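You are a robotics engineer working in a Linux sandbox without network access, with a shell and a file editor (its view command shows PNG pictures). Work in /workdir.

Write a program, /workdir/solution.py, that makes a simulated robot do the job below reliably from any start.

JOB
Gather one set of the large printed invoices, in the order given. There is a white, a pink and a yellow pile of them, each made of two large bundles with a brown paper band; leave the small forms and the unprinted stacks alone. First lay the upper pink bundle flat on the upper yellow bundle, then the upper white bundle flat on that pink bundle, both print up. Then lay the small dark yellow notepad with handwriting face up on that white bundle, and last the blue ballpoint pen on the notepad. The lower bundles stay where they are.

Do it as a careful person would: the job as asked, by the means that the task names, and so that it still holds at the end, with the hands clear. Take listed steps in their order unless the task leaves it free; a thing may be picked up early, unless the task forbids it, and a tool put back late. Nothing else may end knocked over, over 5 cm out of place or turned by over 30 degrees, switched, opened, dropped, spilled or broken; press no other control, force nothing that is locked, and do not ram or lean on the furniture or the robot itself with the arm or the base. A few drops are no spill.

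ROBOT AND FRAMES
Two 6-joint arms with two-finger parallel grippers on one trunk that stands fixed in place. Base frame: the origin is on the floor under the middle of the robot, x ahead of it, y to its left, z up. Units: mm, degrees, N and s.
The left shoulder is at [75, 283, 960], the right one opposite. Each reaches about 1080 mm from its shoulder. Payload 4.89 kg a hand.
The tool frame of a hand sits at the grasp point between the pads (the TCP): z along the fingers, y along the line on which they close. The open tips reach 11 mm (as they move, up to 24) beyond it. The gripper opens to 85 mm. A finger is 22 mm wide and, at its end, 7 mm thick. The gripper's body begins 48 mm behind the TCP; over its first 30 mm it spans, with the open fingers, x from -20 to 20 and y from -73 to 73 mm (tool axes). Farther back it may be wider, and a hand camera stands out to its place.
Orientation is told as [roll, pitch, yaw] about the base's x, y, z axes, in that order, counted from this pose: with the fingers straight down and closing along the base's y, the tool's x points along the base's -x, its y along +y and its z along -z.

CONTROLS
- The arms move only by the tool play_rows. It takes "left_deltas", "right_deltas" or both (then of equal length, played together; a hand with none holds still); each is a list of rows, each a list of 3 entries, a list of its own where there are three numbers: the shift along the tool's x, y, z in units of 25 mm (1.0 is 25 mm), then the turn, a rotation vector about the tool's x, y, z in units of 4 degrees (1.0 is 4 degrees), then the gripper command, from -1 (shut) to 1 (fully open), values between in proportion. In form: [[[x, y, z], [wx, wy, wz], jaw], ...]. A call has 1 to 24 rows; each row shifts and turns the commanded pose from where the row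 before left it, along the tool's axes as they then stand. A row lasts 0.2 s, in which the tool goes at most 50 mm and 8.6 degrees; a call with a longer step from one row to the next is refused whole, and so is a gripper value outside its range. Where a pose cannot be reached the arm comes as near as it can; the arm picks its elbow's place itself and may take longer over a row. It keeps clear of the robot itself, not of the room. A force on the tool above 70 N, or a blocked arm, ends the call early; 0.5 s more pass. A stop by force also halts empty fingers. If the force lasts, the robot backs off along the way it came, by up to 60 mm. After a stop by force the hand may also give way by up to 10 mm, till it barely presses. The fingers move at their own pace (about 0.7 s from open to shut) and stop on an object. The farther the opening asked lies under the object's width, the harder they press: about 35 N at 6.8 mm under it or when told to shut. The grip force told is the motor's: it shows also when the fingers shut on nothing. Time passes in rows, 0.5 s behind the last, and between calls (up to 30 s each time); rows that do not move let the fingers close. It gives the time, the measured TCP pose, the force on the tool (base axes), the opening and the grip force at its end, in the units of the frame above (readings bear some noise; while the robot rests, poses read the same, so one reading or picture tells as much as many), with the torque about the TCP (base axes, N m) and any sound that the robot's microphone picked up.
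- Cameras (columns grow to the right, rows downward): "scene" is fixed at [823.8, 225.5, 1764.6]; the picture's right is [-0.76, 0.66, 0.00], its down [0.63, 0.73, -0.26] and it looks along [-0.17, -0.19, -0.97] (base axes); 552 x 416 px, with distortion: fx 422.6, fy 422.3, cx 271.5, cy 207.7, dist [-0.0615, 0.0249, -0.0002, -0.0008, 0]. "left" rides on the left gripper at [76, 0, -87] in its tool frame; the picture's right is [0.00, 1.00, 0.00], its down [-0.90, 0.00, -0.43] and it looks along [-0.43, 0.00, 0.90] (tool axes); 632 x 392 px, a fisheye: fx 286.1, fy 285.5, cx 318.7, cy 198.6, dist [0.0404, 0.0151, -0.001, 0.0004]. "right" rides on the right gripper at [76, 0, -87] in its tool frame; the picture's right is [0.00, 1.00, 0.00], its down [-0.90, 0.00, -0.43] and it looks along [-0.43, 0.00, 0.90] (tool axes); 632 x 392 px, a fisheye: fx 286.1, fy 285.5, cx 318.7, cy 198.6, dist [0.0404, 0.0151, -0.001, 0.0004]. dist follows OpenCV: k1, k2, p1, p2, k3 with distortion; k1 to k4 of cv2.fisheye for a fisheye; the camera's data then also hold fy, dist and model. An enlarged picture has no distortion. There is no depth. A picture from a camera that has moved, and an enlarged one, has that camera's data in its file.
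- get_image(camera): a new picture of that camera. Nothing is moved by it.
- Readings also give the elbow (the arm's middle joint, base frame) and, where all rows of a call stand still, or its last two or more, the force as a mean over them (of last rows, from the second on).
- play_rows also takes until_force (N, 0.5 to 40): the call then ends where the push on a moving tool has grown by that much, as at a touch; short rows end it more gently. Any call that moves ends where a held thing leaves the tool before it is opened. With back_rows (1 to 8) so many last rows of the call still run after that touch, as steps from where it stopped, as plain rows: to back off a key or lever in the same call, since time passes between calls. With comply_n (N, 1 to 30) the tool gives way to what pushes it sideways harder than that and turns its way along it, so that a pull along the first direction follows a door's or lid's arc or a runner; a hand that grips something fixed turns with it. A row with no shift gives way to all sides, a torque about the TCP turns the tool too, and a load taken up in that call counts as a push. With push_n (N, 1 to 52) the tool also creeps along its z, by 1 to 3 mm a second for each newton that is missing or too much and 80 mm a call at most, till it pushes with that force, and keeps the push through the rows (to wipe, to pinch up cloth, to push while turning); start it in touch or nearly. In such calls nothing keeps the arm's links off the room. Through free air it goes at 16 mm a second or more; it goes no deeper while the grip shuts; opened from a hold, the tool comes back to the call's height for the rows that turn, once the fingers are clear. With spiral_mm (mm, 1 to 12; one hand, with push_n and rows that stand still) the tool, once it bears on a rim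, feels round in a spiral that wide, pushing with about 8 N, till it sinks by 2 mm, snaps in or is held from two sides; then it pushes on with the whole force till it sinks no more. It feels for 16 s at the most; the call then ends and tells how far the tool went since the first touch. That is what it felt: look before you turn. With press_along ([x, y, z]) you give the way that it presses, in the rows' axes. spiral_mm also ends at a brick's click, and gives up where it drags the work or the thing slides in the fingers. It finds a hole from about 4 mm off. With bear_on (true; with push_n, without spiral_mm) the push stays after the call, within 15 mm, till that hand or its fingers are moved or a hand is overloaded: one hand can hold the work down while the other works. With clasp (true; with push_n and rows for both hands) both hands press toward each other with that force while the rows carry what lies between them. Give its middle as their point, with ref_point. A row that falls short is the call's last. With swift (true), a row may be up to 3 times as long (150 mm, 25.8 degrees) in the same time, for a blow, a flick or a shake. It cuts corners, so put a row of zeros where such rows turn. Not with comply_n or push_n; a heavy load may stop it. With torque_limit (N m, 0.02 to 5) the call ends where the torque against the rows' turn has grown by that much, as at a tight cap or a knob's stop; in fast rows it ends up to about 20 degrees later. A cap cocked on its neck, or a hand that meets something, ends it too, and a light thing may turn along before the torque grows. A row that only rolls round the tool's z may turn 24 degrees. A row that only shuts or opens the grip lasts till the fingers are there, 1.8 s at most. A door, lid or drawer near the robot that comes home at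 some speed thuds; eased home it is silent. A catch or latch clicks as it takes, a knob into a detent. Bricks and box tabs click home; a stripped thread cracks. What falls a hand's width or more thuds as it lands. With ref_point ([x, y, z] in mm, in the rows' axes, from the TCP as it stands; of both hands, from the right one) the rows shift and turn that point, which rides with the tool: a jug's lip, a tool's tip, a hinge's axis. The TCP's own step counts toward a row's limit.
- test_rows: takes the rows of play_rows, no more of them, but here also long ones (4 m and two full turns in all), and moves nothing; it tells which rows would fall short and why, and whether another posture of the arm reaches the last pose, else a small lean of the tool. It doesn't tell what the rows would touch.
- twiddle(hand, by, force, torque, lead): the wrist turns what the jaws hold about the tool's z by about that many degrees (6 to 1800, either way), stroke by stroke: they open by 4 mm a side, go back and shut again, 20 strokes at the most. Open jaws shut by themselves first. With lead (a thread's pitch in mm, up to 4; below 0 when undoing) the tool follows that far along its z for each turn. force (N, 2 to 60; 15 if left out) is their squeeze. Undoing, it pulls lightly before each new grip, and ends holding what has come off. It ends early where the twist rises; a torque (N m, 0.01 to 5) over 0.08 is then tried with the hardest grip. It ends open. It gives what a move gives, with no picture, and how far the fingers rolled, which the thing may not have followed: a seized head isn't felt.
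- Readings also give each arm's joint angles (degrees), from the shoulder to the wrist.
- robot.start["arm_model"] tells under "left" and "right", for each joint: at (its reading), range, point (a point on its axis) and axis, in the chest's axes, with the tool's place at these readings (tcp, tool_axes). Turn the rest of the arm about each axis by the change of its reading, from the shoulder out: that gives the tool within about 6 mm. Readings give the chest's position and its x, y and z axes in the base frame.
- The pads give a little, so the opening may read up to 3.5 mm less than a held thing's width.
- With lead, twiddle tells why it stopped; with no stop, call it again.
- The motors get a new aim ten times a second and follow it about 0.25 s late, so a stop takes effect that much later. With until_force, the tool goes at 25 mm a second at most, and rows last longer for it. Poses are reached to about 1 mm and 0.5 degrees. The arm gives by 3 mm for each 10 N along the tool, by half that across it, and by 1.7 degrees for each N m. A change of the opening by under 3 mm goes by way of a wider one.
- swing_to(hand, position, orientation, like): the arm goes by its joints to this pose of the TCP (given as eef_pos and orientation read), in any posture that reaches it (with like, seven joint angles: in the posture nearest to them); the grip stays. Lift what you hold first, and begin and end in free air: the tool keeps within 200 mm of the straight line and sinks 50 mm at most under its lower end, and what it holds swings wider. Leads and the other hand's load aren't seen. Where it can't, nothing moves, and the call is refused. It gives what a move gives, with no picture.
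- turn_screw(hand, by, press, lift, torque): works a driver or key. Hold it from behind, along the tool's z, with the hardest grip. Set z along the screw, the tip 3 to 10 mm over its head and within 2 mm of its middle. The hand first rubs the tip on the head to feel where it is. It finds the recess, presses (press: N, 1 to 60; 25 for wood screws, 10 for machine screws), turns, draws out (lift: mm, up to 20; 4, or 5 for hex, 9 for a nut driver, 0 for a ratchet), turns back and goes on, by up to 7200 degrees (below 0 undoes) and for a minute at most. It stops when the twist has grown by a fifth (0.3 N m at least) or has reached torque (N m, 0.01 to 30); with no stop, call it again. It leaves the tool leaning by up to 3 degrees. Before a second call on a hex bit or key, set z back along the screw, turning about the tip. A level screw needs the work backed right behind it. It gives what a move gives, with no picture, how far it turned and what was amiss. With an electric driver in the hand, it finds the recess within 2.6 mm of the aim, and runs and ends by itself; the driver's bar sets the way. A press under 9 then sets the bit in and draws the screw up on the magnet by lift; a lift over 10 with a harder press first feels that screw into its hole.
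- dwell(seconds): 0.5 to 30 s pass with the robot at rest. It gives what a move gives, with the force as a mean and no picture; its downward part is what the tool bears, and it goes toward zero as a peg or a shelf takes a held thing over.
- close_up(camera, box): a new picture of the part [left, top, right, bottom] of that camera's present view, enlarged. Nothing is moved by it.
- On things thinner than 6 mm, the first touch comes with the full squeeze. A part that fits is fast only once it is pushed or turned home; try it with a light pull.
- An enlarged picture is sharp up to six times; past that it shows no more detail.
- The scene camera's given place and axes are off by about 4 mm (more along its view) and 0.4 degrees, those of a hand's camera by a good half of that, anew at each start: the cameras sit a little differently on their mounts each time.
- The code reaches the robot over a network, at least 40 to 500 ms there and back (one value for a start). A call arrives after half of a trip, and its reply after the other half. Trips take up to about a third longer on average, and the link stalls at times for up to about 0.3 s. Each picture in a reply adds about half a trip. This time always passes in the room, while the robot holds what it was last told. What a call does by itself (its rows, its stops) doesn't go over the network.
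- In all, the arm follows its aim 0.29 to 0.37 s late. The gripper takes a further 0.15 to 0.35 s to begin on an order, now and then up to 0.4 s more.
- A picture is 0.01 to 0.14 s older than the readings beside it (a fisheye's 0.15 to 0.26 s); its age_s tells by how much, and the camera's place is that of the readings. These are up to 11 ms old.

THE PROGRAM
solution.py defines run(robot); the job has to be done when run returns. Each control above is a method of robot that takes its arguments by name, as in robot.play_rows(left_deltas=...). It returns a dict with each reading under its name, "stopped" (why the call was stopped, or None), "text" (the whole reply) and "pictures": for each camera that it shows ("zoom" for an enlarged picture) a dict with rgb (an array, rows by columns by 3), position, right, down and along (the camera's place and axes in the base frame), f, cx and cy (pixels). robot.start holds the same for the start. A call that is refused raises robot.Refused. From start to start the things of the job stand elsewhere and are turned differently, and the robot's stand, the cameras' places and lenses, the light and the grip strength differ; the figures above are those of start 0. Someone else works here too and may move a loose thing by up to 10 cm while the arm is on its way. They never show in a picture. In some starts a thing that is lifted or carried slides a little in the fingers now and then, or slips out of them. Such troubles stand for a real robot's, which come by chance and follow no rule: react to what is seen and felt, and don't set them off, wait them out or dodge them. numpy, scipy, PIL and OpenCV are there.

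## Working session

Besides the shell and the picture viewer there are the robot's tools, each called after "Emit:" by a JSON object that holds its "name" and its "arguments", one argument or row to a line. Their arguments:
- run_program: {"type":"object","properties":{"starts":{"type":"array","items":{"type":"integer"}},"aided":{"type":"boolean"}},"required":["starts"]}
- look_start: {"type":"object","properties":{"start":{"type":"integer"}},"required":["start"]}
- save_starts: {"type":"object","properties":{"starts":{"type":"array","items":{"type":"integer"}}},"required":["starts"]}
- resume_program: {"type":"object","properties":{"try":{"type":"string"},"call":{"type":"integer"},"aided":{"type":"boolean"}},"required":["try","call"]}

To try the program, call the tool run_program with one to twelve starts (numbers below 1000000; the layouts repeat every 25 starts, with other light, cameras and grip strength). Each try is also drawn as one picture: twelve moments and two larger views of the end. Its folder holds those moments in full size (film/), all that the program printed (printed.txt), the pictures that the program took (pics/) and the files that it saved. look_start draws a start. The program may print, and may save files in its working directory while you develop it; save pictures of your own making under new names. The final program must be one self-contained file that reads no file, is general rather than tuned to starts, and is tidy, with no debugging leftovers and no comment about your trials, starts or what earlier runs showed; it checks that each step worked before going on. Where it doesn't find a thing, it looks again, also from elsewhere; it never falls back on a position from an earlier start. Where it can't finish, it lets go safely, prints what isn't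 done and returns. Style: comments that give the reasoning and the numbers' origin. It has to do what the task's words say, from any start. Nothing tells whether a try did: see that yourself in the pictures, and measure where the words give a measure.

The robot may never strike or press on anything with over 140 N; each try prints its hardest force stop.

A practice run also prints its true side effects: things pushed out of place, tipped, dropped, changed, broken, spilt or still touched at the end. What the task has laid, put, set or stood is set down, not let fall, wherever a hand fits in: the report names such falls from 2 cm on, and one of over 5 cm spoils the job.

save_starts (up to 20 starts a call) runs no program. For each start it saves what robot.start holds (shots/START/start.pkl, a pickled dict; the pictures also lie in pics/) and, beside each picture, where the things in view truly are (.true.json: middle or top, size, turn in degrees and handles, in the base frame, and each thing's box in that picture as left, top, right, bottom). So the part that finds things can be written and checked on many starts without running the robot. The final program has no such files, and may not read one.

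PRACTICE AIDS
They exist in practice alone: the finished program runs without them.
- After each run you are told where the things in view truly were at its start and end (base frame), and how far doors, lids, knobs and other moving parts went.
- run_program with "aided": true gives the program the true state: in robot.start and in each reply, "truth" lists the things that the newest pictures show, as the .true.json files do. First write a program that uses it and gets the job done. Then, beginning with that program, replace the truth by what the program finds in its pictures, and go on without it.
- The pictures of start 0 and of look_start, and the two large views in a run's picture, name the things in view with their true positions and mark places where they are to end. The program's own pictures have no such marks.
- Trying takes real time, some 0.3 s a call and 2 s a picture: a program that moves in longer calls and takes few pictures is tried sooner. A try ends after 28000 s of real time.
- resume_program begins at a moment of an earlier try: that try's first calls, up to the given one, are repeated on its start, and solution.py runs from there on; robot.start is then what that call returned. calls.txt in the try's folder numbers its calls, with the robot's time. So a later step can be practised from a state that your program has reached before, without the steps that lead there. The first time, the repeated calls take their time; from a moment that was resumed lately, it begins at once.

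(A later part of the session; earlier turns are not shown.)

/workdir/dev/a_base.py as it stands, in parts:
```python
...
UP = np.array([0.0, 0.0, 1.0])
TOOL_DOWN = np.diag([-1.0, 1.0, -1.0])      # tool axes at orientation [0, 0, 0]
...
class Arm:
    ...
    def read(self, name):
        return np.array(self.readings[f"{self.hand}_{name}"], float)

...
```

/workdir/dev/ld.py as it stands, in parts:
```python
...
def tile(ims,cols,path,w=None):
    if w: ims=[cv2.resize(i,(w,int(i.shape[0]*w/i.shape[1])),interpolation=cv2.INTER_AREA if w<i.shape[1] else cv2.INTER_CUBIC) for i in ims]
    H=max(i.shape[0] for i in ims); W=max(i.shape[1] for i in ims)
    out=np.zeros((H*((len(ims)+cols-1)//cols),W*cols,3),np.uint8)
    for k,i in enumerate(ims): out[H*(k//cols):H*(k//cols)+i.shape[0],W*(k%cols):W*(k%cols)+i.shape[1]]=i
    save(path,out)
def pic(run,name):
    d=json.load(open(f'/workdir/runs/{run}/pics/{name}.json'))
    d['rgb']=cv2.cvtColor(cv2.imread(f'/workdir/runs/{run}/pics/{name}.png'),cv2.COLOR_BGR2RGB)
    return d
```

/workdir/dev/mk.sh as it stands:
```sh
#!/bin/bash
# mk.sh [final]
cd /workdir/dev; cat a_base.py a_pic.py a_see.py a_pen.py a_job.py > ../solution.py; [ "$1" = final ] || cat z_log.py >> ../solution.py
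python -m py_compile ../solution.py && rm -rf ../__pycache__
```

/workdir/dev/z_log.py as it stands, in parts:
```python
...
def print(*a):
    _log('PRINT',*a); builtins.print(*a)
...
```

```bash
cd /workdir && for s in 59 55; do echo == $s; grep -v '    fit' runs/017_start$s/log.txt | awk '$1>345' | cut -c1-210 | grep -v "^[0-9]* spot" ; done
```

```text
== 59
364 inspect_pen () -> (S([926.4 182.3 765.7] -2.0), ) 
364 plan_pen_grip (S([926.4 182.3 765.7] -2.0), , S([ 690.4 -262.3  811.6] -5.7), 888.1) -> (([872.7 189.1 788.9], z[0.57, -0.19, -0.8]), ([ 695.8 -208.6  837.8], z[-0.06, -0.57, -0.82])) 
364 crowding 1.07
379 feel ([922.4 182.7 792.3], 2.5) -> True left p[923.1 182.6 795.3] F[ 0.  -0.6  0.4] M[0.03, -0.02, -0.01] w2.7
382 rub ([923.1 202.7 795.3], z[0.16, -0.18, -0.97], 4.0) -> None left p[924.  202.7 793.9] F[-1.8  0.8  3.1] M[-0.03, 0.04, -0.03] w3.2
385 roll_pen (S([926.4 182.3 765.7] -2.0), , 888.1) -> None 
401 inspect_pen () -> (S([927.6 193.4 765.7] -2.0), ) 
401 plan_pen_grip (S([927.6 193.4 765.7] -2.0), , S([ 690.4 -262.3  811.6] -5.7), 888.1) -> (([873.7 197.6 788. ], z[0.57, -0.11, -0.81]), ([ 695.8 -208.6  837.8], z[-0.06, -0.57, -0.82])) 
401 crowding 0.30
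416 feel ([927.6 193.6 790.6], 2.5) -> True left p[928.1 192.4 795. ] F[ 0.  -0.7  0.4] M[-0.01, -0.02, 0.01] w0.2
418 rub ([928.3 213.6 795. ], z[-0.01, -0.17, -0.98], 4.0) -> None left p[929.1 213.4 793.7] F[0.1 1.8 2.3] M[0.01, -0.03, 0.01] w2.6
421 roll_pen (S([927.6 193.4 765.7] -2.0), , 888.1) -> None 
437 inspect_pen () -> (S([927.5 207.2 765.7] 0.0), ) 
437 plan_pen_grip (S([927.5 207.2 765.7] 0.0), , S([ 690.4 -262.3  811.6] -5.7), 888.1) -> (([873.6 207.2 786.9], z[0.57, 0.0, -0.82]), ([ 695.8 -208.6  837.8], z[-0.06, -0.57, -0.82])) 
437 crowding 0.20
449 feel ([873.6 207.2 781.9], 3.0) -> True left p[873.8 207.7 786. ] F[-0.2  0.4  0.6] M[-0.01, -0.03, 0.0] w20.0
452 set_jaws (0.0) -> 9.6 left p[873.7 207.7 786.2] F[-0.1  0.1  1.1] M[0.0, -0.04, 0.03] w9.6
452 check_hold (left, pen) -> None left p[873.7 207.7 786.2] F[-0.1  0.1  1.1] M[0.0, -0.04, 0.03] w9.6
455 STOPPED stopped in row 12 (left hand): the held thing left the tool; the commanded pose is now the measured one left p[874.4 207.7 887.7] F[ 1.2 -0.1 -0.2] M[-0.01, -0.01, 0.01] w0.2 clock: 454.8
left_eef_pos: [874.4, 207.7, 887.7]
left_orientation: [-0.1, -35.0, 0.3]
left_force: [1.2, -0.1, -0.2]
left_mean force: [-0.17, 1.42, 0.59]
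left_moment: [-0.01, -0.01, 0.01]
left_grip_width: 0.2
left_grasp_force: 24.0
left_joint angles: [6.6, 44.6, 0.0, 81.9, 161.4, 93.9, 5.7]
left_elbo
455 PRINT the left hand did not get to [874. 207. 888.] (stopped in row 12 (left hand): the held thing left the tool; the commanded pose is now the measured one)
457 set_jaws (30.0) -> 30.0 left p[874.3 207.7 887.7] F[1.  0.1 0.8] M[-0.03, -0.02, -0.02] w30.0
466 withdraw () -> None 
483 inspect_pen () -> (S([916.1 207.9 765.7] -2.0), ) 
483 plan_pen_grip (S([916.1 207.9 765.7] -2.0), , S([ 690.4 -262.3  811.6] -5.7), 888.1) -> (([864.  209.8 787.3], z[0.5, -0.02, -0.87]), ([ 695.6 -210.4  838.2], z[-0.05, -0.5, -0.87])) 
483 crowding 0.16
496 feel ([864.  209.8 782.3], 3.0) -> True left p[863.9 209.4 786.5] F[-0.5 -0.5  0.8] M[0.01, 0.0, -0.02] w19.6
498 set_jaws (0.0) -> 9.7 left p[863.9 209.4 786.6] F[-1.5  0.5  1.4] M[0.0, -0.04, 0.02] w9.7
498 check_hold (left, pen) -> None left p[863.9 209.4 786.6] F[-1.5  0.5  1.4] M[0.0, -0.04, 0.02] w9.7
500 STOPPED stopped in row 8 (left hand): the held thing left the tool; the commanded pose is now the measured one left p[863.8 209.5 851.1] F[ 0.7  0.6 -0.6] M[0.01, 0.04, 0.0] w0.0 clock: 500.3
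left_eef_pos: [863.8, 209.5, 851.1]
left_orientation: [-0.4, -29.9, -1.9]
left_force: [0.7, 0.6, -0.6]
left_moment: [0.01, 0.04, 0.0]
left_grip_width: 0.0
left_grasp_force: 25.0
left_joint angles: [5.9, 46.1, 0.0, 82.2, 158.2, 91.6, 3.5]
left_elbow: [363.8, 384.5, 1255.7]
right_eef_pos:
500 PRINT the left hand did not get to [864. 210. 888.] (stopped in row 8 (left hand): the held thing left the tool; the commanded pose is now the measured one)
503 set_jaws (30.0) -> 30.0 left p[863.5 209.2 851.4] F[-0.2 -1.1  0.1] M[0.0, 0.02, -0.05] w30.0
511 withdraw () -> None 
528 inspect_pen () -> (S([914.5 206.4 765.7] -3.0), ) 
528 plan_pen_grip (S([914.5 206.4 765.7] -3.0), , S([ 690.4 -262.3  811.6] -5.7), 888.1) -> (([876.6 208.4 786.9], z[0.57, -0.03, -0.82]), ([ 694.2 -224.5  837.8], z[-0.06, -0.57, -0.82])) 
528 crowding 0.22
540 feel ([876.6 208.4 781.9], 3.0) -> True left p[876.2 209.1 786. ] F[-0.1 -0.8  0.8] M[0.03, -0.01, 0.0] w19.4
543 set_jaws (0.0) -> 9.5 left p[876.1 209.1 786.2] F[-0.7 -0.4  0.4] M[-0.02, 0.0, 0.01] w9.5
543 check_hold (left, pen) -> None left p[876.1 209.1 786.2] F[-0.7 -0.4  0.4] M[-0.02, 0.0, 0.01] w9.5
546 STOPPED stopped in row 12 (left hand): the held thing left the tool; the commanded pose is now the measured one left p[876.1 208.7 888. ] F[ 0.5 -0.1 -0.1] M[0.0, 0.0, 0.0] w0.0 clock: 546.4
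left_eef_pos: [876.1, 208.7, 888.0]
left_orientation: [0.3, -34.9, -3.1]
left_force: [0.5, -0.1, -0.1]
left_mean force: [0.02, 0.29, 0.15]
left_moment: [0.0, 0.0, 0.0]
left_grip_width: 0.0
left_grasp_force: 25.4
left_joint angles: [5.9, 44.6, 0.0, 82.0, 161.5, 91.9, 2.3]
left_elbow: [35
546 PRINT the left hand did not get to [877. 208. 888.] (stopped in row 12 (left hand): the held thing left the tool; the commanded pose is now the measured one)
549 set_jaws (30.0) -> 30.1 left p[876.1 208.8 888. ] F[0.8 0.1 0.1] M[0.02, -0.01, -0.03] w30.1
558 withdraw () -> None 
577 inspect_pen () -> (S([870.8 206.  765.7] -1.0), ) 
577 plan_pen_grip (S([870.8 206.  765.7] -1.0), , S([ 690.4 -262.3  811.6] -5.7), 888.1) -> (([860.6 206.1 787.4], z[0.42, -0.01, -0.91]), ([ 691.4 -252.   838.3], z[-0.04, -0.42, -0.91])) 
577 crowding 0.26
589 feel ([860.6 206.1 782.4], 3.0) -> True left p[861.9 206.5 786.5] F[ 0.6 -0.8  0.1] M[-0.02, 0.02, 0.02] w19.7
592 set_jaws (0.0) -> 9.8 left p[861.9 206.5 786.6] F[0.  0.2 0.1] M[0.01, -0.02, -0.01] w9.8
592 check_hold (left, pen) -> None left p[861.9 206.5 786.6] F[0.  0.2 0.1] M[0.01, -0.02, -0.01] w9.8
603 check_hold (left, pen) -> None left p[ 691.7 -251.9  848.2] F[ 1.   0.5 -0.1] M[-0.03, 0.03, -0.01] w9.8
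605 feel ([ 691.4 -252.   830.3], 2.5) -> True left p[ 691.9 -251.2  838.4] F[-0.6  0.9  0.2] M[-0.01, 0.02, 0.0] w9.8
608 set_jaws (30.0) -> 30.4 left p[ 691.9 -251.2  838.5] F[ 0.1 -0.5  0.3] M[-0.02, -0.02, 0.04] w30.4
626 withdraw () -> None 
626 PRINT The set is gathered.
== 55
371 inspect_pen () -> (S([941.7 214.3 765.7] 177.0), ) 
371 plan_pen_grip (S([941.7 214.3 765.7] 177.0), , S([ 686.2 -264.7  811.7] -4.2), 888.0) -> (([887.8 217.1 786.9], z[0.57, -0.03, -0.82]), ([ 690.2 -210.9  837.9], z[-0.04, -0.57, -0.82])) 
371 crowding 0.42
381 feel ([939.7 210.4 789.9], 2.5) -> True left p[940.1 209.9 794.2] F[-0.4  0.1  1.6] M[0.0, 0.0, -0.01] w3.5
384 rub ([940.8 230.3 794.2], z[0.09, -0.0, -1.0], 4.0) -> None left p[941.3 228.8 794.1] F[ 0.7 -2.2  6.1] M[-0.03, 0.01, 0.01] w3.5
387 roll_pen (S([941.7 214.3 765.7] 177.0), , 888.0) -> None 
403 inspect_pen () -> (S([943.2 231.8 765.7] 177.0), ) 
403 plan_pen_grip (S([943.2 231.8 765.7] 177.0), , S([ 686.2 -264.7  811.7] -4.2), 888.0) -> (([970.9 230.4 786.5], z[0.17, -0.01, -0.98]), ([ 679.4 -292.   839.5], z[0.19, -0.19, -0.96])) 
403 crowding 0.56
413 feel ([940.9 223.7 791.5], 2.5) -> True left p[941.1 224.1 793.7] F[0.  0.4 1.4] M[0.02, -0.01, -0.01] w3.7
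415 rub ([941.9 243.7 793.7], z[0.09, 0.17, -0.98], 4.0) -> None left p[942.3 242.7 793.7] F[ 0.1 -1.6  5.4] M[0.02, -0.04, 0.05] w3.7
418 roll_pen (S([943.2 231.8 765.7] 177.0), , 888.0) -> None 
434 inspect_pen () -> (S([944.7 249.5 765.7] 177.0), ) 
434 plan_pen_grip (S([944.7 249.5 765.7] 177.0), , S([ 686.2 -264.7  811.7] -4.2), 888.0) -> (([972.4 245.7 787.6], z[0.18, 0.09, -0.98]), ([ 679.4 -292.   839.5], z[0.19, -0.19, -0.96])) 
434 crowding 0.39
443 feel ([942.8 249.4 791.5], 2.5) -> True left p[942.7 249.5 817.7] F[-0.4  1.1  1.3] M[0.02, 0.04, 0.0] w3.1
446 roll_pen (S([944.7 249.5 765.7] 177.0), , 888.0) -> None 
462 inspect_pen () -> (S([944.7 249.  765.7] 177.0), ) 
462 plan_pen_grip (S([944.7 249.  765.7] 177.0), , S([ 686.2 -264.7  811.7] -4.2), 888.0) -> (([972.3 245.2 787.6], z[0.18, 0.09, -0.98]), ([ 679.4 -292.   839.5], z[0.19, -0.19, -0.96])) 
462 crowding 0.44
473 feel ([972.3 245.2 782.6], 3.0) -> True left p[972.9 245.9 787. ] F[0.2 0.8 0.9] M[-0.03, 0.02, -0.02] w19.8
476 set_jaws (0.0) -> 10.1 left p[972.9 245.9 787. ] F[-0.3  0.4  0.7] M[0.0, 0.0, 0.01] w10.1
476 check_hold (left, pen) -> None left p[972.9 245.9 787. ] F[-0.3  0.4  0.7] M[0.0, 0.0, 0.01] w10.1
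478 STOPPED stopped in row 8 (left hand): the held thing left the tool; the commanded pose is now the measured one left p[973.1 246.1 849.3] F[-0.1  0.4  0. ] M[-0.01, 0.03, 0.0] w0.0 clock: 478.3
left_eef_pos: [973.1, 246.1, 849.3]
left_orientation: [5.9, -9.8, -4.1]
left_force: [-0.1, 0.4, 0.0]
left_moment: [-0.01, 0.03, 0.0]
left_grip_width: 0.0
left_grasp_force: 29.3
left_joint angles: [4.1, 68.2, 0.0, 28.8, 106.8, 95.9, 0.0]
left_elbow: [452.7, 382.2, 1116.6]
right_eef_pos: 
478 PRINT the left hand did not get to [972. 245. 888.] (stopped in row 8 (left hand): the held thing left the tool; the commanded pose is now the measured one)
481 set_jaws (30.0) -> 30.0 left p[973.4 245.7 849.9] F[ 0.4 -0.4  1.3] M[0.01, 0.03, -0.01] w30.0
490 withdraw () -> None 
508 inspect_pen () -> (S([947.  252.8 765.7] -182.0), ) 
508 plan_pen_grip (S([947.  252.8 765.7] -182.0), , S([ 686.2 -264.7  811.7] -4.2), 888.0) -> (([980.6 249.3 788.1], z[0.26, 0.09, -0.96]), ([ 678.8 -297.9  840. ], z[0.18, -0.27, -0.94])) 
508 crowding 0.67
517 feel ([945.1 252.7 791.5], 2.5) -> True left p[944.7 253.2 817.7] F[-0.3 -0.6  1.3] M[0.02, 0.0, -0.01] w3.7
519 roll_pen (S([947.  252.8 765.7] -182.0), , 888.0) -> None 
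535 inspect_pen () -> (S([947.2 252.8 765.7] -182.0), ) 
535 plan_pen_grip (S([947.2 252.8 765.7] -182.0), , S([ 686.2 -264.7  811.7] -4.2), 888.0) -> (([980.8 249.3 788.1], z[0.26, 0.09, -0.96]), ([ 678.8 -297.9  840. ], z[0.18, -0.27, -0.94])) 
535 crowding 0.67
544 feel ([945.3 252.7 791.5], 2.5) -> True left p[946.4 253.6 817.1] F[0.4 0.3 1.4] M[-0.01, 0.0, 0.0] w4.1
547 roll_pen (S([947.2 252.8 765.7] -182.0), , 888.0) -> None 
563 inspect_pen () -> (S([947.1 252.4 765.7] -182.0), ) 
563 plan_pen_grip (S([947.1 252.4 765.7] -182.0), , S([ 686.2 -264.7  811.7] -4.2), 888.0) -> (([966.8 249.4 787.6], z[0.18, 0.1, -0.98]), ([ 680.  -284.   839.5], z[0.19, -0.19, -0.96])) 
563 crowding 0.70
572 feel ([945.2 252.2 791.5], 2.5) -> True left p[946.4 253.2 816.9] F[ 0.4 -0.1  0.7] M[0.02, -0.02, 0.02] w4.1
574 roll_pen (S([947.1 252.4 765.7] -182.0), , 888.0) -> None 
590 inspect_pen () -> (S([947.2 252.6 765.7] -182.0), ) 
590 plan_pen_grip (S([947.2 252.6 765.7] -182.0), , S([ 686.2 -264.7  811.7] -4.2), 888.0) -> (([966.9 249.6 787.6], z[0.18, 0.1, -0.98]), ([ 680.  -284.   839.5], z[0.19, -0.19, -0.96])) 
590 crowding 0.69
602 feel ([966.9 249.6 782.6], 3.0) -> True left p[967.8 248.9 787.2] F[-0.3 -0.2  1.2] M[-0.04, 0.0, 0.02] w20.6
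604 set_jaws (0.0) -> 9.6 left p[967.8 248.9 787.2] F[ 0.3 -0.6  0.5] M[0.0, 0.01, -0.03] w9.6
604 check_hold (left, pen) -> None left p[967.8 248.9 787.2] F[ 0.3 -0.6  0.5] M[0.0, 0.01, -0.03] w9.6
617 check_hold (left, pen) -> None left p[ 680.  -284.1  849.6] F[0.  0.8 0.2] M[0.03, -0.01, 0.02] w9.6
619 feel ([ 680.  -284.   831.5], 2.5) -> True left p[ 680.1 -284.2  838.5] F[0.3 0.8 1.1] M[0.05, -0.01, -0.02] w9.6
621 set_jaws (30.0) -> 30.2 left p[ 681.2 -284.4  839.9] F[1.  0.3 2.6] M[0.04, 0.04, 0.03] w30.2
642 withdraw () -> None 
642 PRINT The set is gathered.
```

```bash
cd /workdir && ls runs/017_start55 runs/017_start55/pics | head -80; cat dev/ld.py; cat dev/mkpen.py; grep -n "" runs/017_start59/calls.txt | sed -n '185,215p' | cut -c1-160
```

```text
runs/017_start55:
calls.txt
film
film.png
log.txt
pics
printed.txt
solution.py

runs/017_start55/pics:
000_left.json
000_left.png
000_right.json
000_right.png
000_scene.json
000_scene.png
012_right.json
012_right.png
014_right.json
014_right.png
017_right.json
017_right.png
019_right.json
019_right.png
022_right.json
022_right.png
027_right.json
027_right.png
034_right.json
034_right.png
059_right.json
059_right.png
064_right.json
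064_right.png
069_right.json
069_right.png
072_right.json
072_right.png
077_right.json
077_right.png
083_right.json
083_right.png
108_right.json
108_right.png
113_right.json
113_right.png
117_right.json
117_right.png
120_scene.json
120_scene.png
123_right.json
123_right.png
128_right.json
128_right.png
131_right.json
131_right.png
134_right.json
134_right.png
138_right.json
138_right.png
143_right.json
143_right.png
166_right.json
166_right.png
170_right.json
170_right.png
175_right.json
175_right.png
177_scene.json
177_scene.png
179_right.json
179_right.png
185_left.json
185_left.png
187_left.json
187_left.png
190_left.json
190_left.png
199_left.json
199_left.png
import pickle, json, numpy as np, cv2
def load(i):
    s=pickle.load(open(f'/workdir/shots/{i}/start.pkl','rb'))
    T={}
    for c in ['scene','left','right']:
        for t in json.load(open(f'/workdir/shots/{i}/pics/000_{c}.true.json'))['things']:
            T[t['name']]=t
    return s,T
def save(p,rgb): cv2.imwrite(p,cv2.cvtColor(np.ascontiguousarray(rgb),cv2.COLOR_RGB2BGR))
import glob
def looks(run):
    return [pickle.load(open(f,'rb')) for f in sorted(glob.glob(f'/workdir/runs/{run}/look*.pkl'))]
def tile(ims,cols,path,w=None):
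    if w: ims=[cv2.resize(i,(w,int(i.shape[0]*w/i.shape[1])),interpolation=cv2.INTER_AREA if w<i.shape[1] else cv2.INTER_CUBIC) for i in ims]
    H=max(i.shape[0] for i in ims); W=max(i.shape[1] for i in ims)
    out=np.zeros((H*((len(ims)+cols-1)//cols),W*cols,3),np.uint8)
    for k,i in enumerate(ims): out[H*(k//cols):H*(k//cols)+i.shape[0],W*(k%cols):W*(k%cols)+i.shape[1]]=i
    save(path,out)
def pic(run,name):
    d=json.load(open(f'/workdir/runs/{run}/pics/{name}.json'))
    d['rgb']=cv2.cvtColor(cv2.imread(f'/workdir/runs/{run}/pics/{name}.png'),cv2.COLOR_BGR2RGB)
    return d
# resume harness for the pen step:  mkpen.py START  (call = left arm just swung to down posture)
import sys,pickle,numpy as np,subprocess
from ld import *
i=int(sys.argv[1]); s,T=load(i%25)
sh=np.array(T['yellow notepad']['centre'][:2])-[925,51]
subprocess.run(['/workdir/dev/mk.sh'])
am={h:{k:np.array(v).tolist() for k,v in m.items()} for h,m in s['arm_model'].items()}
open('/workdir/solution.py','a').write(f'''
def run(robot):
    robot.start.update(robot.dwell(seconds=0.5)); robot.start['arm_model']={{h:{{k:np.array(v) for k,v in m.items()}} for h,m in {am}.items()}}
    robot.start['chest position']=np.array([0,0,960.])
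    job=Job(robot); sh=np.array({sh.tolist()}+[0])
    S=lambda p,y,k:Slab(np.array(p)+sh,y,k.depth,k.width)
    job.left_behind=[S([697,14,772],1,PINK),S([700,240,772.5],0,PINK)]
    job.places[NOTEPAD]=S([690,-260,811.6],-4.5,NOTEPAD)
    job.supports=job.left_behind+[S([688,-261,806],-5,PINK),S([1000,1,839],1.5,BLANK_STACK),job.places[NOTEPAD]]
    job.places[PEN]=Slab(np.array({T['blue ballpoint pen']['centre']}),0,137,10)
    job.park(job.carrier)
    job.persist(job.lay_pen,PEN,NOTEPAD)
    job.withdraw()
''')
185:185 442.8 s play_rows
186:186 444.0 s play_rows
187:187 449.3 s play_rows
188:188 451.8 s play_rows
189:189 454.8 s play_rows
190:190 457.4 s play_rows
191:191 459.4 s play_rows
192:192 462.7 s play_rows
193:193 464.3 s play_rows
194:194 465.9 s play_rows
195:195 469.1 s play_rows
196:196 469.4 s get_image
197:197 471.7 s play_rows
198:198 472.0 s get_image
199:199 476.3 s play_rows
200:200 476.6 s get_image
201:201 482.4 s play_rows
202:202 483.4 s play_rows
203:203 483.7 s get_image
204:204 485.2 s test_rows
205:205 488.8 s play_rows
206:206 490.1 s play_rows
207:207 495.5 s play_rows
208:208 497.9 s play_rows
209:209 500.3 s play_rows
210:210 502.9 s play_rows
211:211 505.1 s play_rows
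212:212 508.2 s play_rows
213:213 509.8 s play_rows
214:214 511.4 s play_rows
215:215 514.4 s play_rows
```

View /workdir/runs/017_start55/film.png

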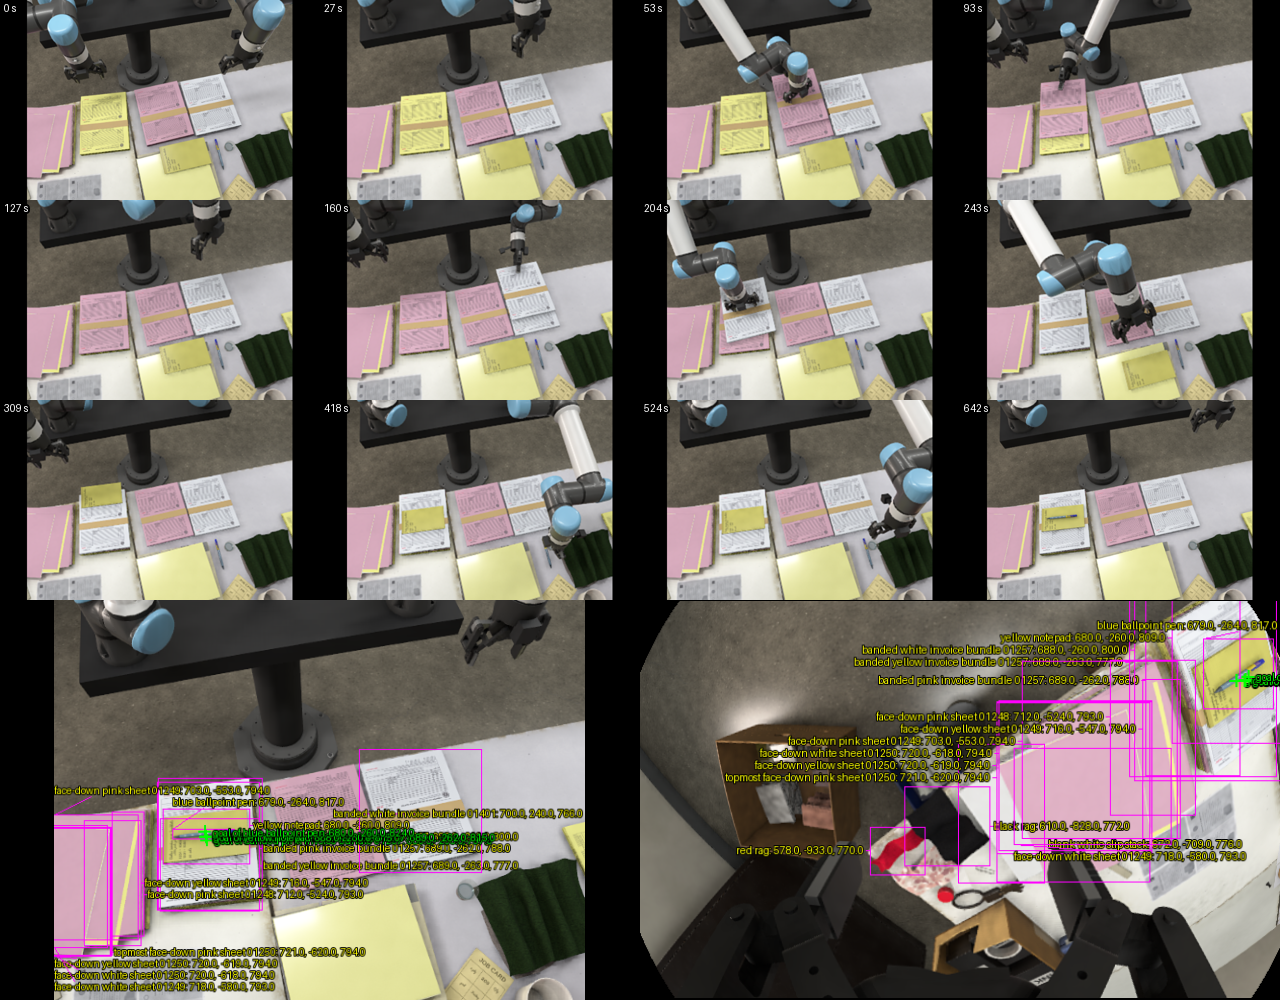

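```bash
cd /workdir/dev && ls ../runs/017_start55/pics | grep left.png | tr '\n' ' '; ls ../runs/017_start59/pics | grep left.png | tr '\n' ' '; cat > /tmp/t1.py <<'E'
import sys; sys.path.insert(0,'/workdir/dev')
from ld import *
import os
run=sys.argv[1]
names=sorted(f[:-4] for f in os.listdir(f'/workdir/runs/{run}/pics') if f.endswith('left.png'))[1:]
names=[names[int(i)] for i in sys.argv[2].split(',')]
ims=[]
for n in names:
    d=pic(run,n); im=d['rgb'][0:290,120:520].copy(); cv2.putText(im,n,(5,15),0,0.5,(255,0,0),1); ims.append(im)
tile(ims,3,'/tmp/t1.png')
E
python /tmp/t1.py 017_start55 0,1,2,3,6,9,12,15,18
```

```text
000_left.png 185_left.png 187_left.png 190_left.png 199_left.png 202_left.png 205_left.png 214_left.png 216_left.png 219_left.png 227_left.png 229_left.png 232_left.png 247_left.png 249_left.png 251_left.png 254_left.png 262_left.png 264_left.png 267_left.png 274_left.png 277_left.png 280_left.png 287_left.png 289_left.png 293_left.png 308_left.png 310_left.png 000_left.png 184_left.png 186_left.png 189_left.png 199_left.png 202_left.png 205_left.png 215_left.png 217_left.png 220_left.png 235_left.png 237_left.png 239_left.png 242_left.png 256_left.png 259_left.png 261_left.png 264_left.png 278_left.png 280_left.png 282_left.png 284_left.png 288_left.png 303_left.png 305_left.png 
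```

View /tmp/t1.png

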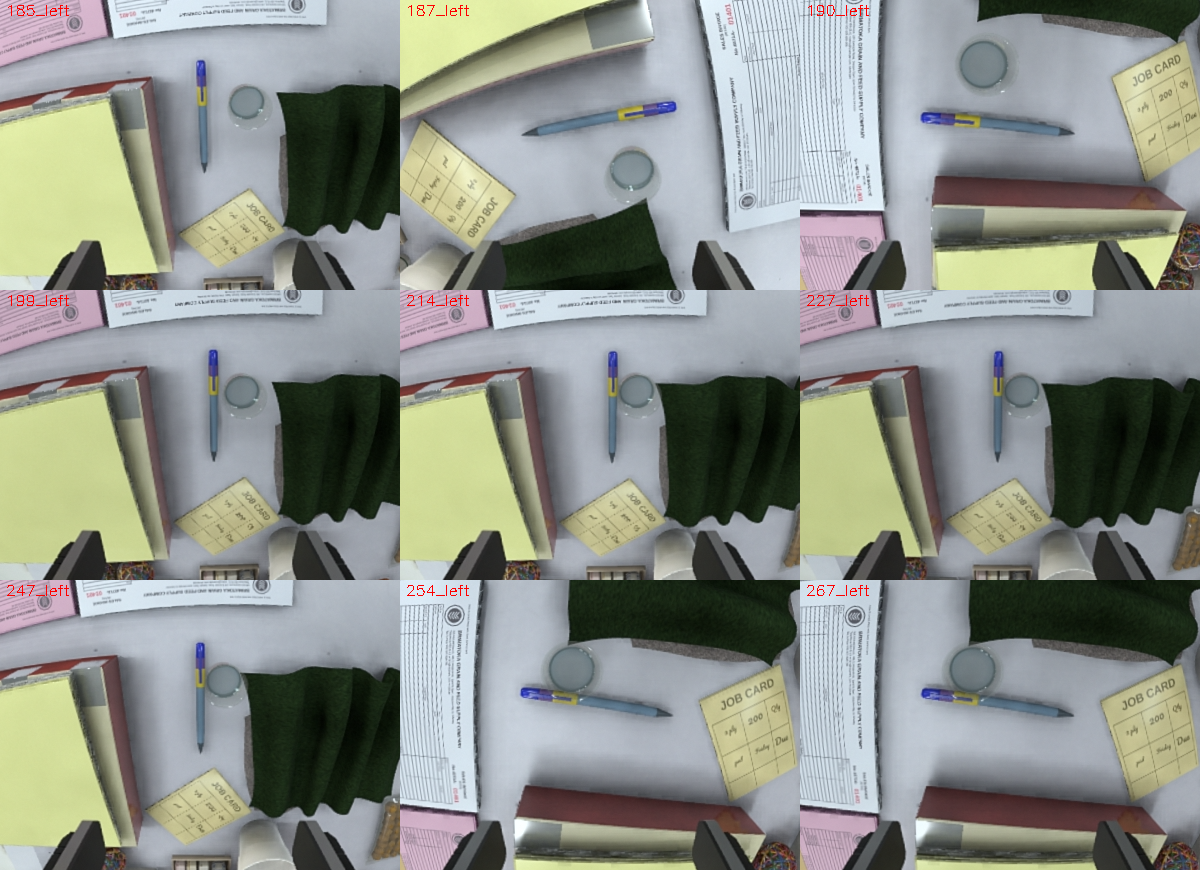

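```bash
cd /workdir && cat > /tmp/t2.py <<'E'
import re,glob,numpy as np
for f in sorted(glob.glob('/workdir/runs/01[2-9]*/log.txt')+glob.glob('/workdir/runs/0[2-9]*/log.txt')):
    L=open(f).read().split('\n'); plan=None; out=[]
    for i,l in enumerate(L):
        if ' plan_pen_grip ' in l and '->' in l:
            n=lambda s:np.array([float(x) for x in re.findall(r'-?\d+\.?\d*',s)])
            a=n(l.split('plan_pen_grip')[1].split('->')[0]); b=n(l.split('->')[1])
            plan=(a[:4],b[:3],b[3:6])
        if 'check_hold' in l and 'pen)' in l and plan is not None:
            pen,p,z=plan; plan=None
            tip=p+z*24; ax=np.array([np.cos(np.radians(pen[3])),np.sin(np.radians(pen[3])),0])
            res='LOST' if any('left the tool' in x or '!!' in x for x in L[i:i+2]) else 'ok'
            out.append('along %.0f tilt %.0f w%s %s'%((tip-pen[:3])@ax,np.degrees(np.arccos(-z[2])),l.split(' w')[-1],res))
    print(f.split('/')[-2],'; '.join(out))
E
python /tmp/t2.py; python /tmp/t1.py 017_start59 6,9,10,13,14,17,18,19,21
```

```text
012_start10 along 40 tilt 11 w10.0 ok
012_start2 along 48 tilt 37 w10.1 ok
012_start7 along -48 tilt 35 w9.6 ok
013_start40 along 40 tilt 11 w9.6 ok
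013_start41 along 40 tilt 11 w10.0 ok
013_start42 along 40 tilt 11 w9.7 ok
013_start43 along 40 tilt 14 w9.6 ok
013_start44 along 40 tilt 11 w9.5 ok
013_start45 along 40 tilt 14 w9.6 ok
013_start46 along 40 tilt 11 w9.8 ok
013_start47 along 40 tilt 11 w9.6 ok
014_start13 along 40 tilt 11 w9.5 ok
014_start18 along 48 tilt 0 w9.7 ok
014_start20 along 40 tilt 11 w9.5 ok
014_start31 along 40 tilt 11 w9.3 ok
014_start35 along 40 tilt 11 w9.9 ok
014_start9 along -48 tilt 36 w405 check_hold (left, pen) !! the pen is not in the hand LOST
015_start9 along -40 tilt 36 w10.6 ok
016_start9 along -40 tilt 30 w9.6 ok
017_start50 along -32 tilt 0 w9.7 ok
017_start51 along 40 tilt 35 w9.5 ok
017_start52 along 40 tilt 35 w12.0 ok
017_start54 along 40 tilt 35 w9.5 ok
017_start55 along -32 tilt 11 w10.1 LOST; along -24 tilt 11 w9.6 ok
017_start57 along -40 tilt 35 w10.5 ok
017_start58 along -40 tilt 8 w9.9 ok
017_start59 along -40 tilt 35 w9.6 LOST; along -40 tilt 30 w9.7 LOST; along -24 tilt 35 w9.5 LOST; along -0 tilt 24 w9.8 ok
```

View /tmp/t1.png

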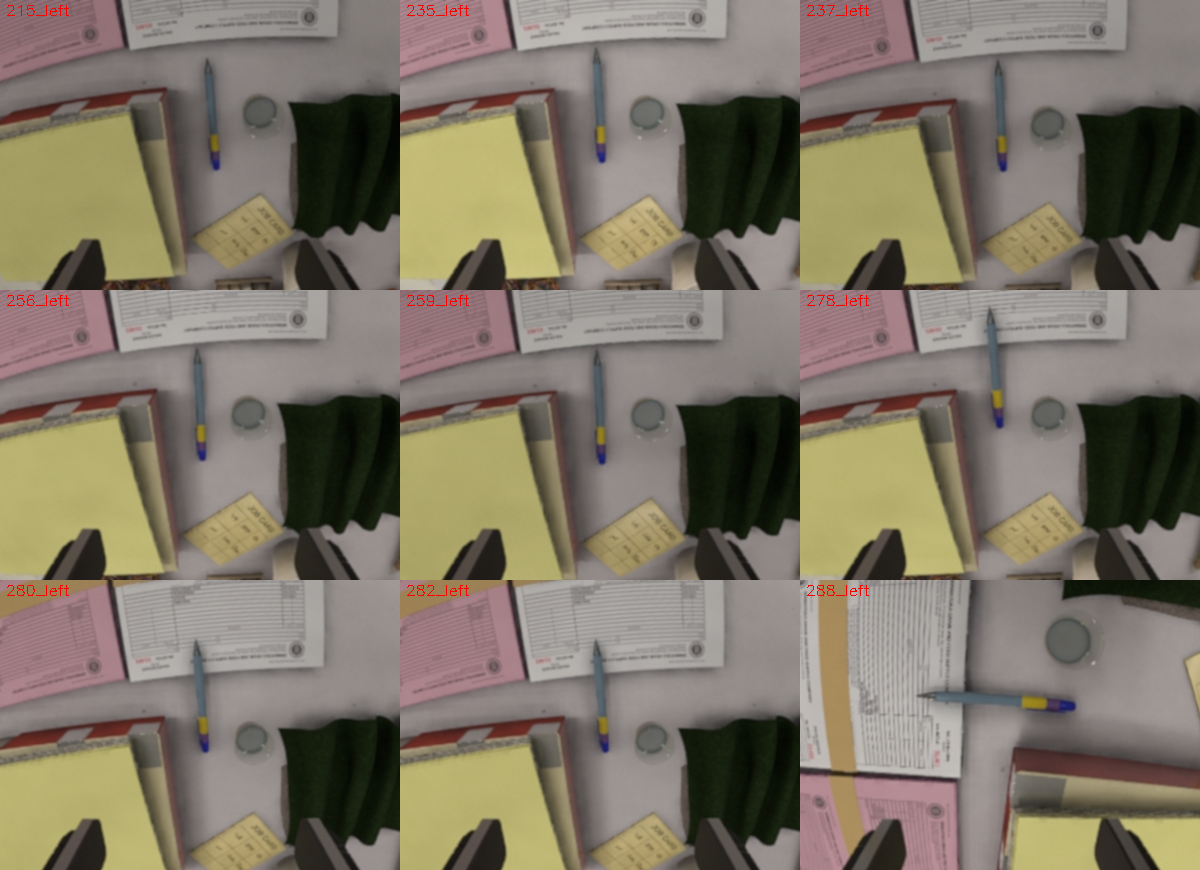

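```bash
cd /workdir && cat dev/a_base.py dev/a_pic.py > solution.py && cat >> solution.py <<'E'

def run(robot):
    r=robot.start
    R=Rotation.from_euler("xyz", r["left_orientation"], degrees=True).as_matrix() @ TOOL_DOWN
    up=(R.T@UP).tolist()
    robot.get_image(camera='left')
    for k in range(9):
        r=robot.play_rows(left_deltas=[[[u*12/25 for u in up],[0,0,0],-1]])
        print(k,r['clock'],r['left_eef_pos'],r['left_grip_width'],r['left_grasp_force'],r['stopped'])
        robot.get_image(camera='left')
    for k in range(3):
        r=robot.dwell(seconds=2); print(r['left_grip_width'])
        robot.get_image(camera='left')
E
```

```text
(no output)
```

Emit:
{"name": "resume_program", "arguments": {
  "try": "017_start59",
  "call": 188
}}

```text
start 59: the program ran to its end; ended at 474 s after 25 calls; force stops 0; side effects: pen was dropped, not set down; blue ballpoint pen was let fall 5 cm into its place; picture: runs/018_start59/film.png
truly, at the start (base frame, mm): banded pink invoice bundle 01257 middle [696.0, 13.0, 777.0], turned -89.0 degrees; banded yellow invoice bundle 01257 middle [688.0, -263.0, 777.0], turned -96.0 degrees; banded white invoice bundle 01257 middle [702.0, 241.0, 778.0], turned -90.0 degrees; yellow notepad middle [925.0, 51.0, 842.0], turned -90.0 degrees; blue ballpoint pen middle [927.0, 184.0, 766.0], turned 178.0 degrees; banded yellow invoice bundle 01401 middle [689.0, -262.0, 766.0], turned -96.0 degrees; banded white invoice bundle 01401 middle [700.0, 240.0, 766.0], turned -90.0 degrees; gathered invoice stack middle [705.0, -518.0, 784.0], turned -96.0 degrees; face-down pink sheet 01248 middle [712.0, -524.0, 793.0], its own corners [[563.0, -618.0, 793.0], [583.0, -403.0, 793.0],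 [861.0, -430.0, 793.0], [840.0, -645.0, 793.0]], 100% lying open; gathered invoice stack middle [698.0, -512.0, 768.0], turned -97.0 degrees; banded pink invoice bundle 01401 middle [698.0, 14.0, 766.0], turned -89.0 degrees; face-down pink sheet 01249 middle [703.0, -553.0, 794.0], its own corners [[543.0, -627.0, 794.0], [591.0, -417.0, 794.0], [863.0, -479.0, 794.0], [814.0, -690.0, 792.0]], 100% lying open; face-down yellow sheet 01249 middle [716.0, -547.0, 794.0], its own corners [[556.0, -621.0, 794.0], [604.0, -411.0, 793.0], [876.0, -473.0, 793.0], [827.0, -684.0, 792.0]], 100% lying open; face-down white sheet 01249 middle [718.0, -580.0, 793.0], its own corners [[563.0, -665.0, 793.0], [597.0, -452.0, 793.0], [873.0, -495.0, 793.0], [839.0, -709.0, 791.0]], 100% lying open; face-down white sheet 01250 middle [720.0, -618.0, 794.0], its own corners [[558.0, -689.0, 793.0], [611.0, -480.0, 794.0], [881.0, -547.0, 793.0], [829.0, -757.0, 789.0]], 100% lying open
truly, at the end (base frame, mm): banded pink invoice bundle 01257 middle [690.0, -262.0, 788.0], turned -96.0 degrees; banded yellow invoice bundle 01257 middle [689.0, -263.0, 777.0], turned -95.0 degrees; banded white invoice bundle 01257 middle [691.0, -261.0, 800.0], turned -96.0 degrees; yellow notepad middle [693.0, -262.0, 809.0], turned -96.0 degrees; blue ballpoint pen middle [917.0, 207.0, 765.0], turned 179.0 degrees; small clear cup middle [922.0, 262.0, 778.0], turned -90.0 degrees; banded white invoice bundle 01401 middle [700.0, 240.0, 766.0], turned -90.0 degrees; taped paper box middle [1006.0, 59.0, 789.0], turned -92.0 degrees; blank yellow paper stack middle [1002.0, 0.0, 836.0], turned -88.0 degrees; white paper stack middle [999.0, -4.0, 825.0], turned -89.0 degrees; grey rag middle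 [1032.0, 381.0, 762.0], its own corners [[950.0, 438.0, 761.0], [969.0, 303.0, 761.0], [1119.0, 325.0, 762.0], [1091.0, 461.0, 761.0]], 92% lying open; job card pad middle [1116.0, 242.0, 761.0], turned -56.0 degrees; green rag middle [1006.0, 430.0, 776.0], its own corners [[907.0, 569.0, 763.0], [915.0, 296.0, 761.0], [1113.0, 316.0, 761.0], [1106.0, 559.0, 761.0]], 56% lying open; banded pink invoice bundle 01401 middle [697.0, 14.0, 766.0], turned -89.0 degrees; white plastic cup middle [1168.0, 336.0, 806.0], turned -90.0 degrees; grey card box lid middle [998.0, -94.0, 809.0], turned -91.0 degrees
0 453.1 [874.0, 207.6, 798.0] 9.5 30.5 None
1 454.5 [874.2, 207.7, 809.9] 9.5 30.9 None
2 455.9 [874.2, 207.7, 821.5] 9.5 30.9 None
3 457.2 [874.1, 207.9, 833.7] 9.5 30.8 None
4 458.6 [874.1, 207.9, 845.7] 5.3 1.7 None
5 459.9 [874.2, 207.8, 845.1] 0.0 23.7 stopped in row 1 (left hand): the held thing left the tool; the commanded pose is now the measured one
6 461.2 [874.1, 207.7, 857.4] 0.0 23.7 None
7 462.7 [874.1, 208.0, 870.3] 0.0 23.1 None
8 464.1 [874.1, 207.9, 881.5] 0.0 23.0 None
0.0
0.0
0.0
```

```bash
cd /workdir && ls runs/018_start59/pics | grep png | tr '\n' ' '; cat > /tmp/t3.py <<'E'
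import sys; sys.path.insert(0,'/workdir/dev')
from ld import *
import os
run=sys.argv[1]
names=sorted(f[:-4] for f in os.listdir(f'/workdir/runs/{run}/pics') if f.endswith('left.png'))[int(sys.argv[2]):int(sys.argv[3])]
ims=[]
for n in names:
    d=pic(run,n); im=d['rgb'][60:392,200:440].copy(); im=np.clip(im*1.6,0,255).astype(np.uint8); cv2.putText(im,n,(5,15),0,0.5,(255,0,0),1); ims.append(im)
tile(ims,4,'/tmp/t1.png',w=320)
E
python /tmp/t3.py 018_start59 -13 -5
```

```text
228_left.png 231_left.png 233_left.png 235_left.png 237_left.png 239_left.png 241_left.png 243_left.png 245_left.png 247_left.png 249_left.png 251_left.png 253_left.png 
```

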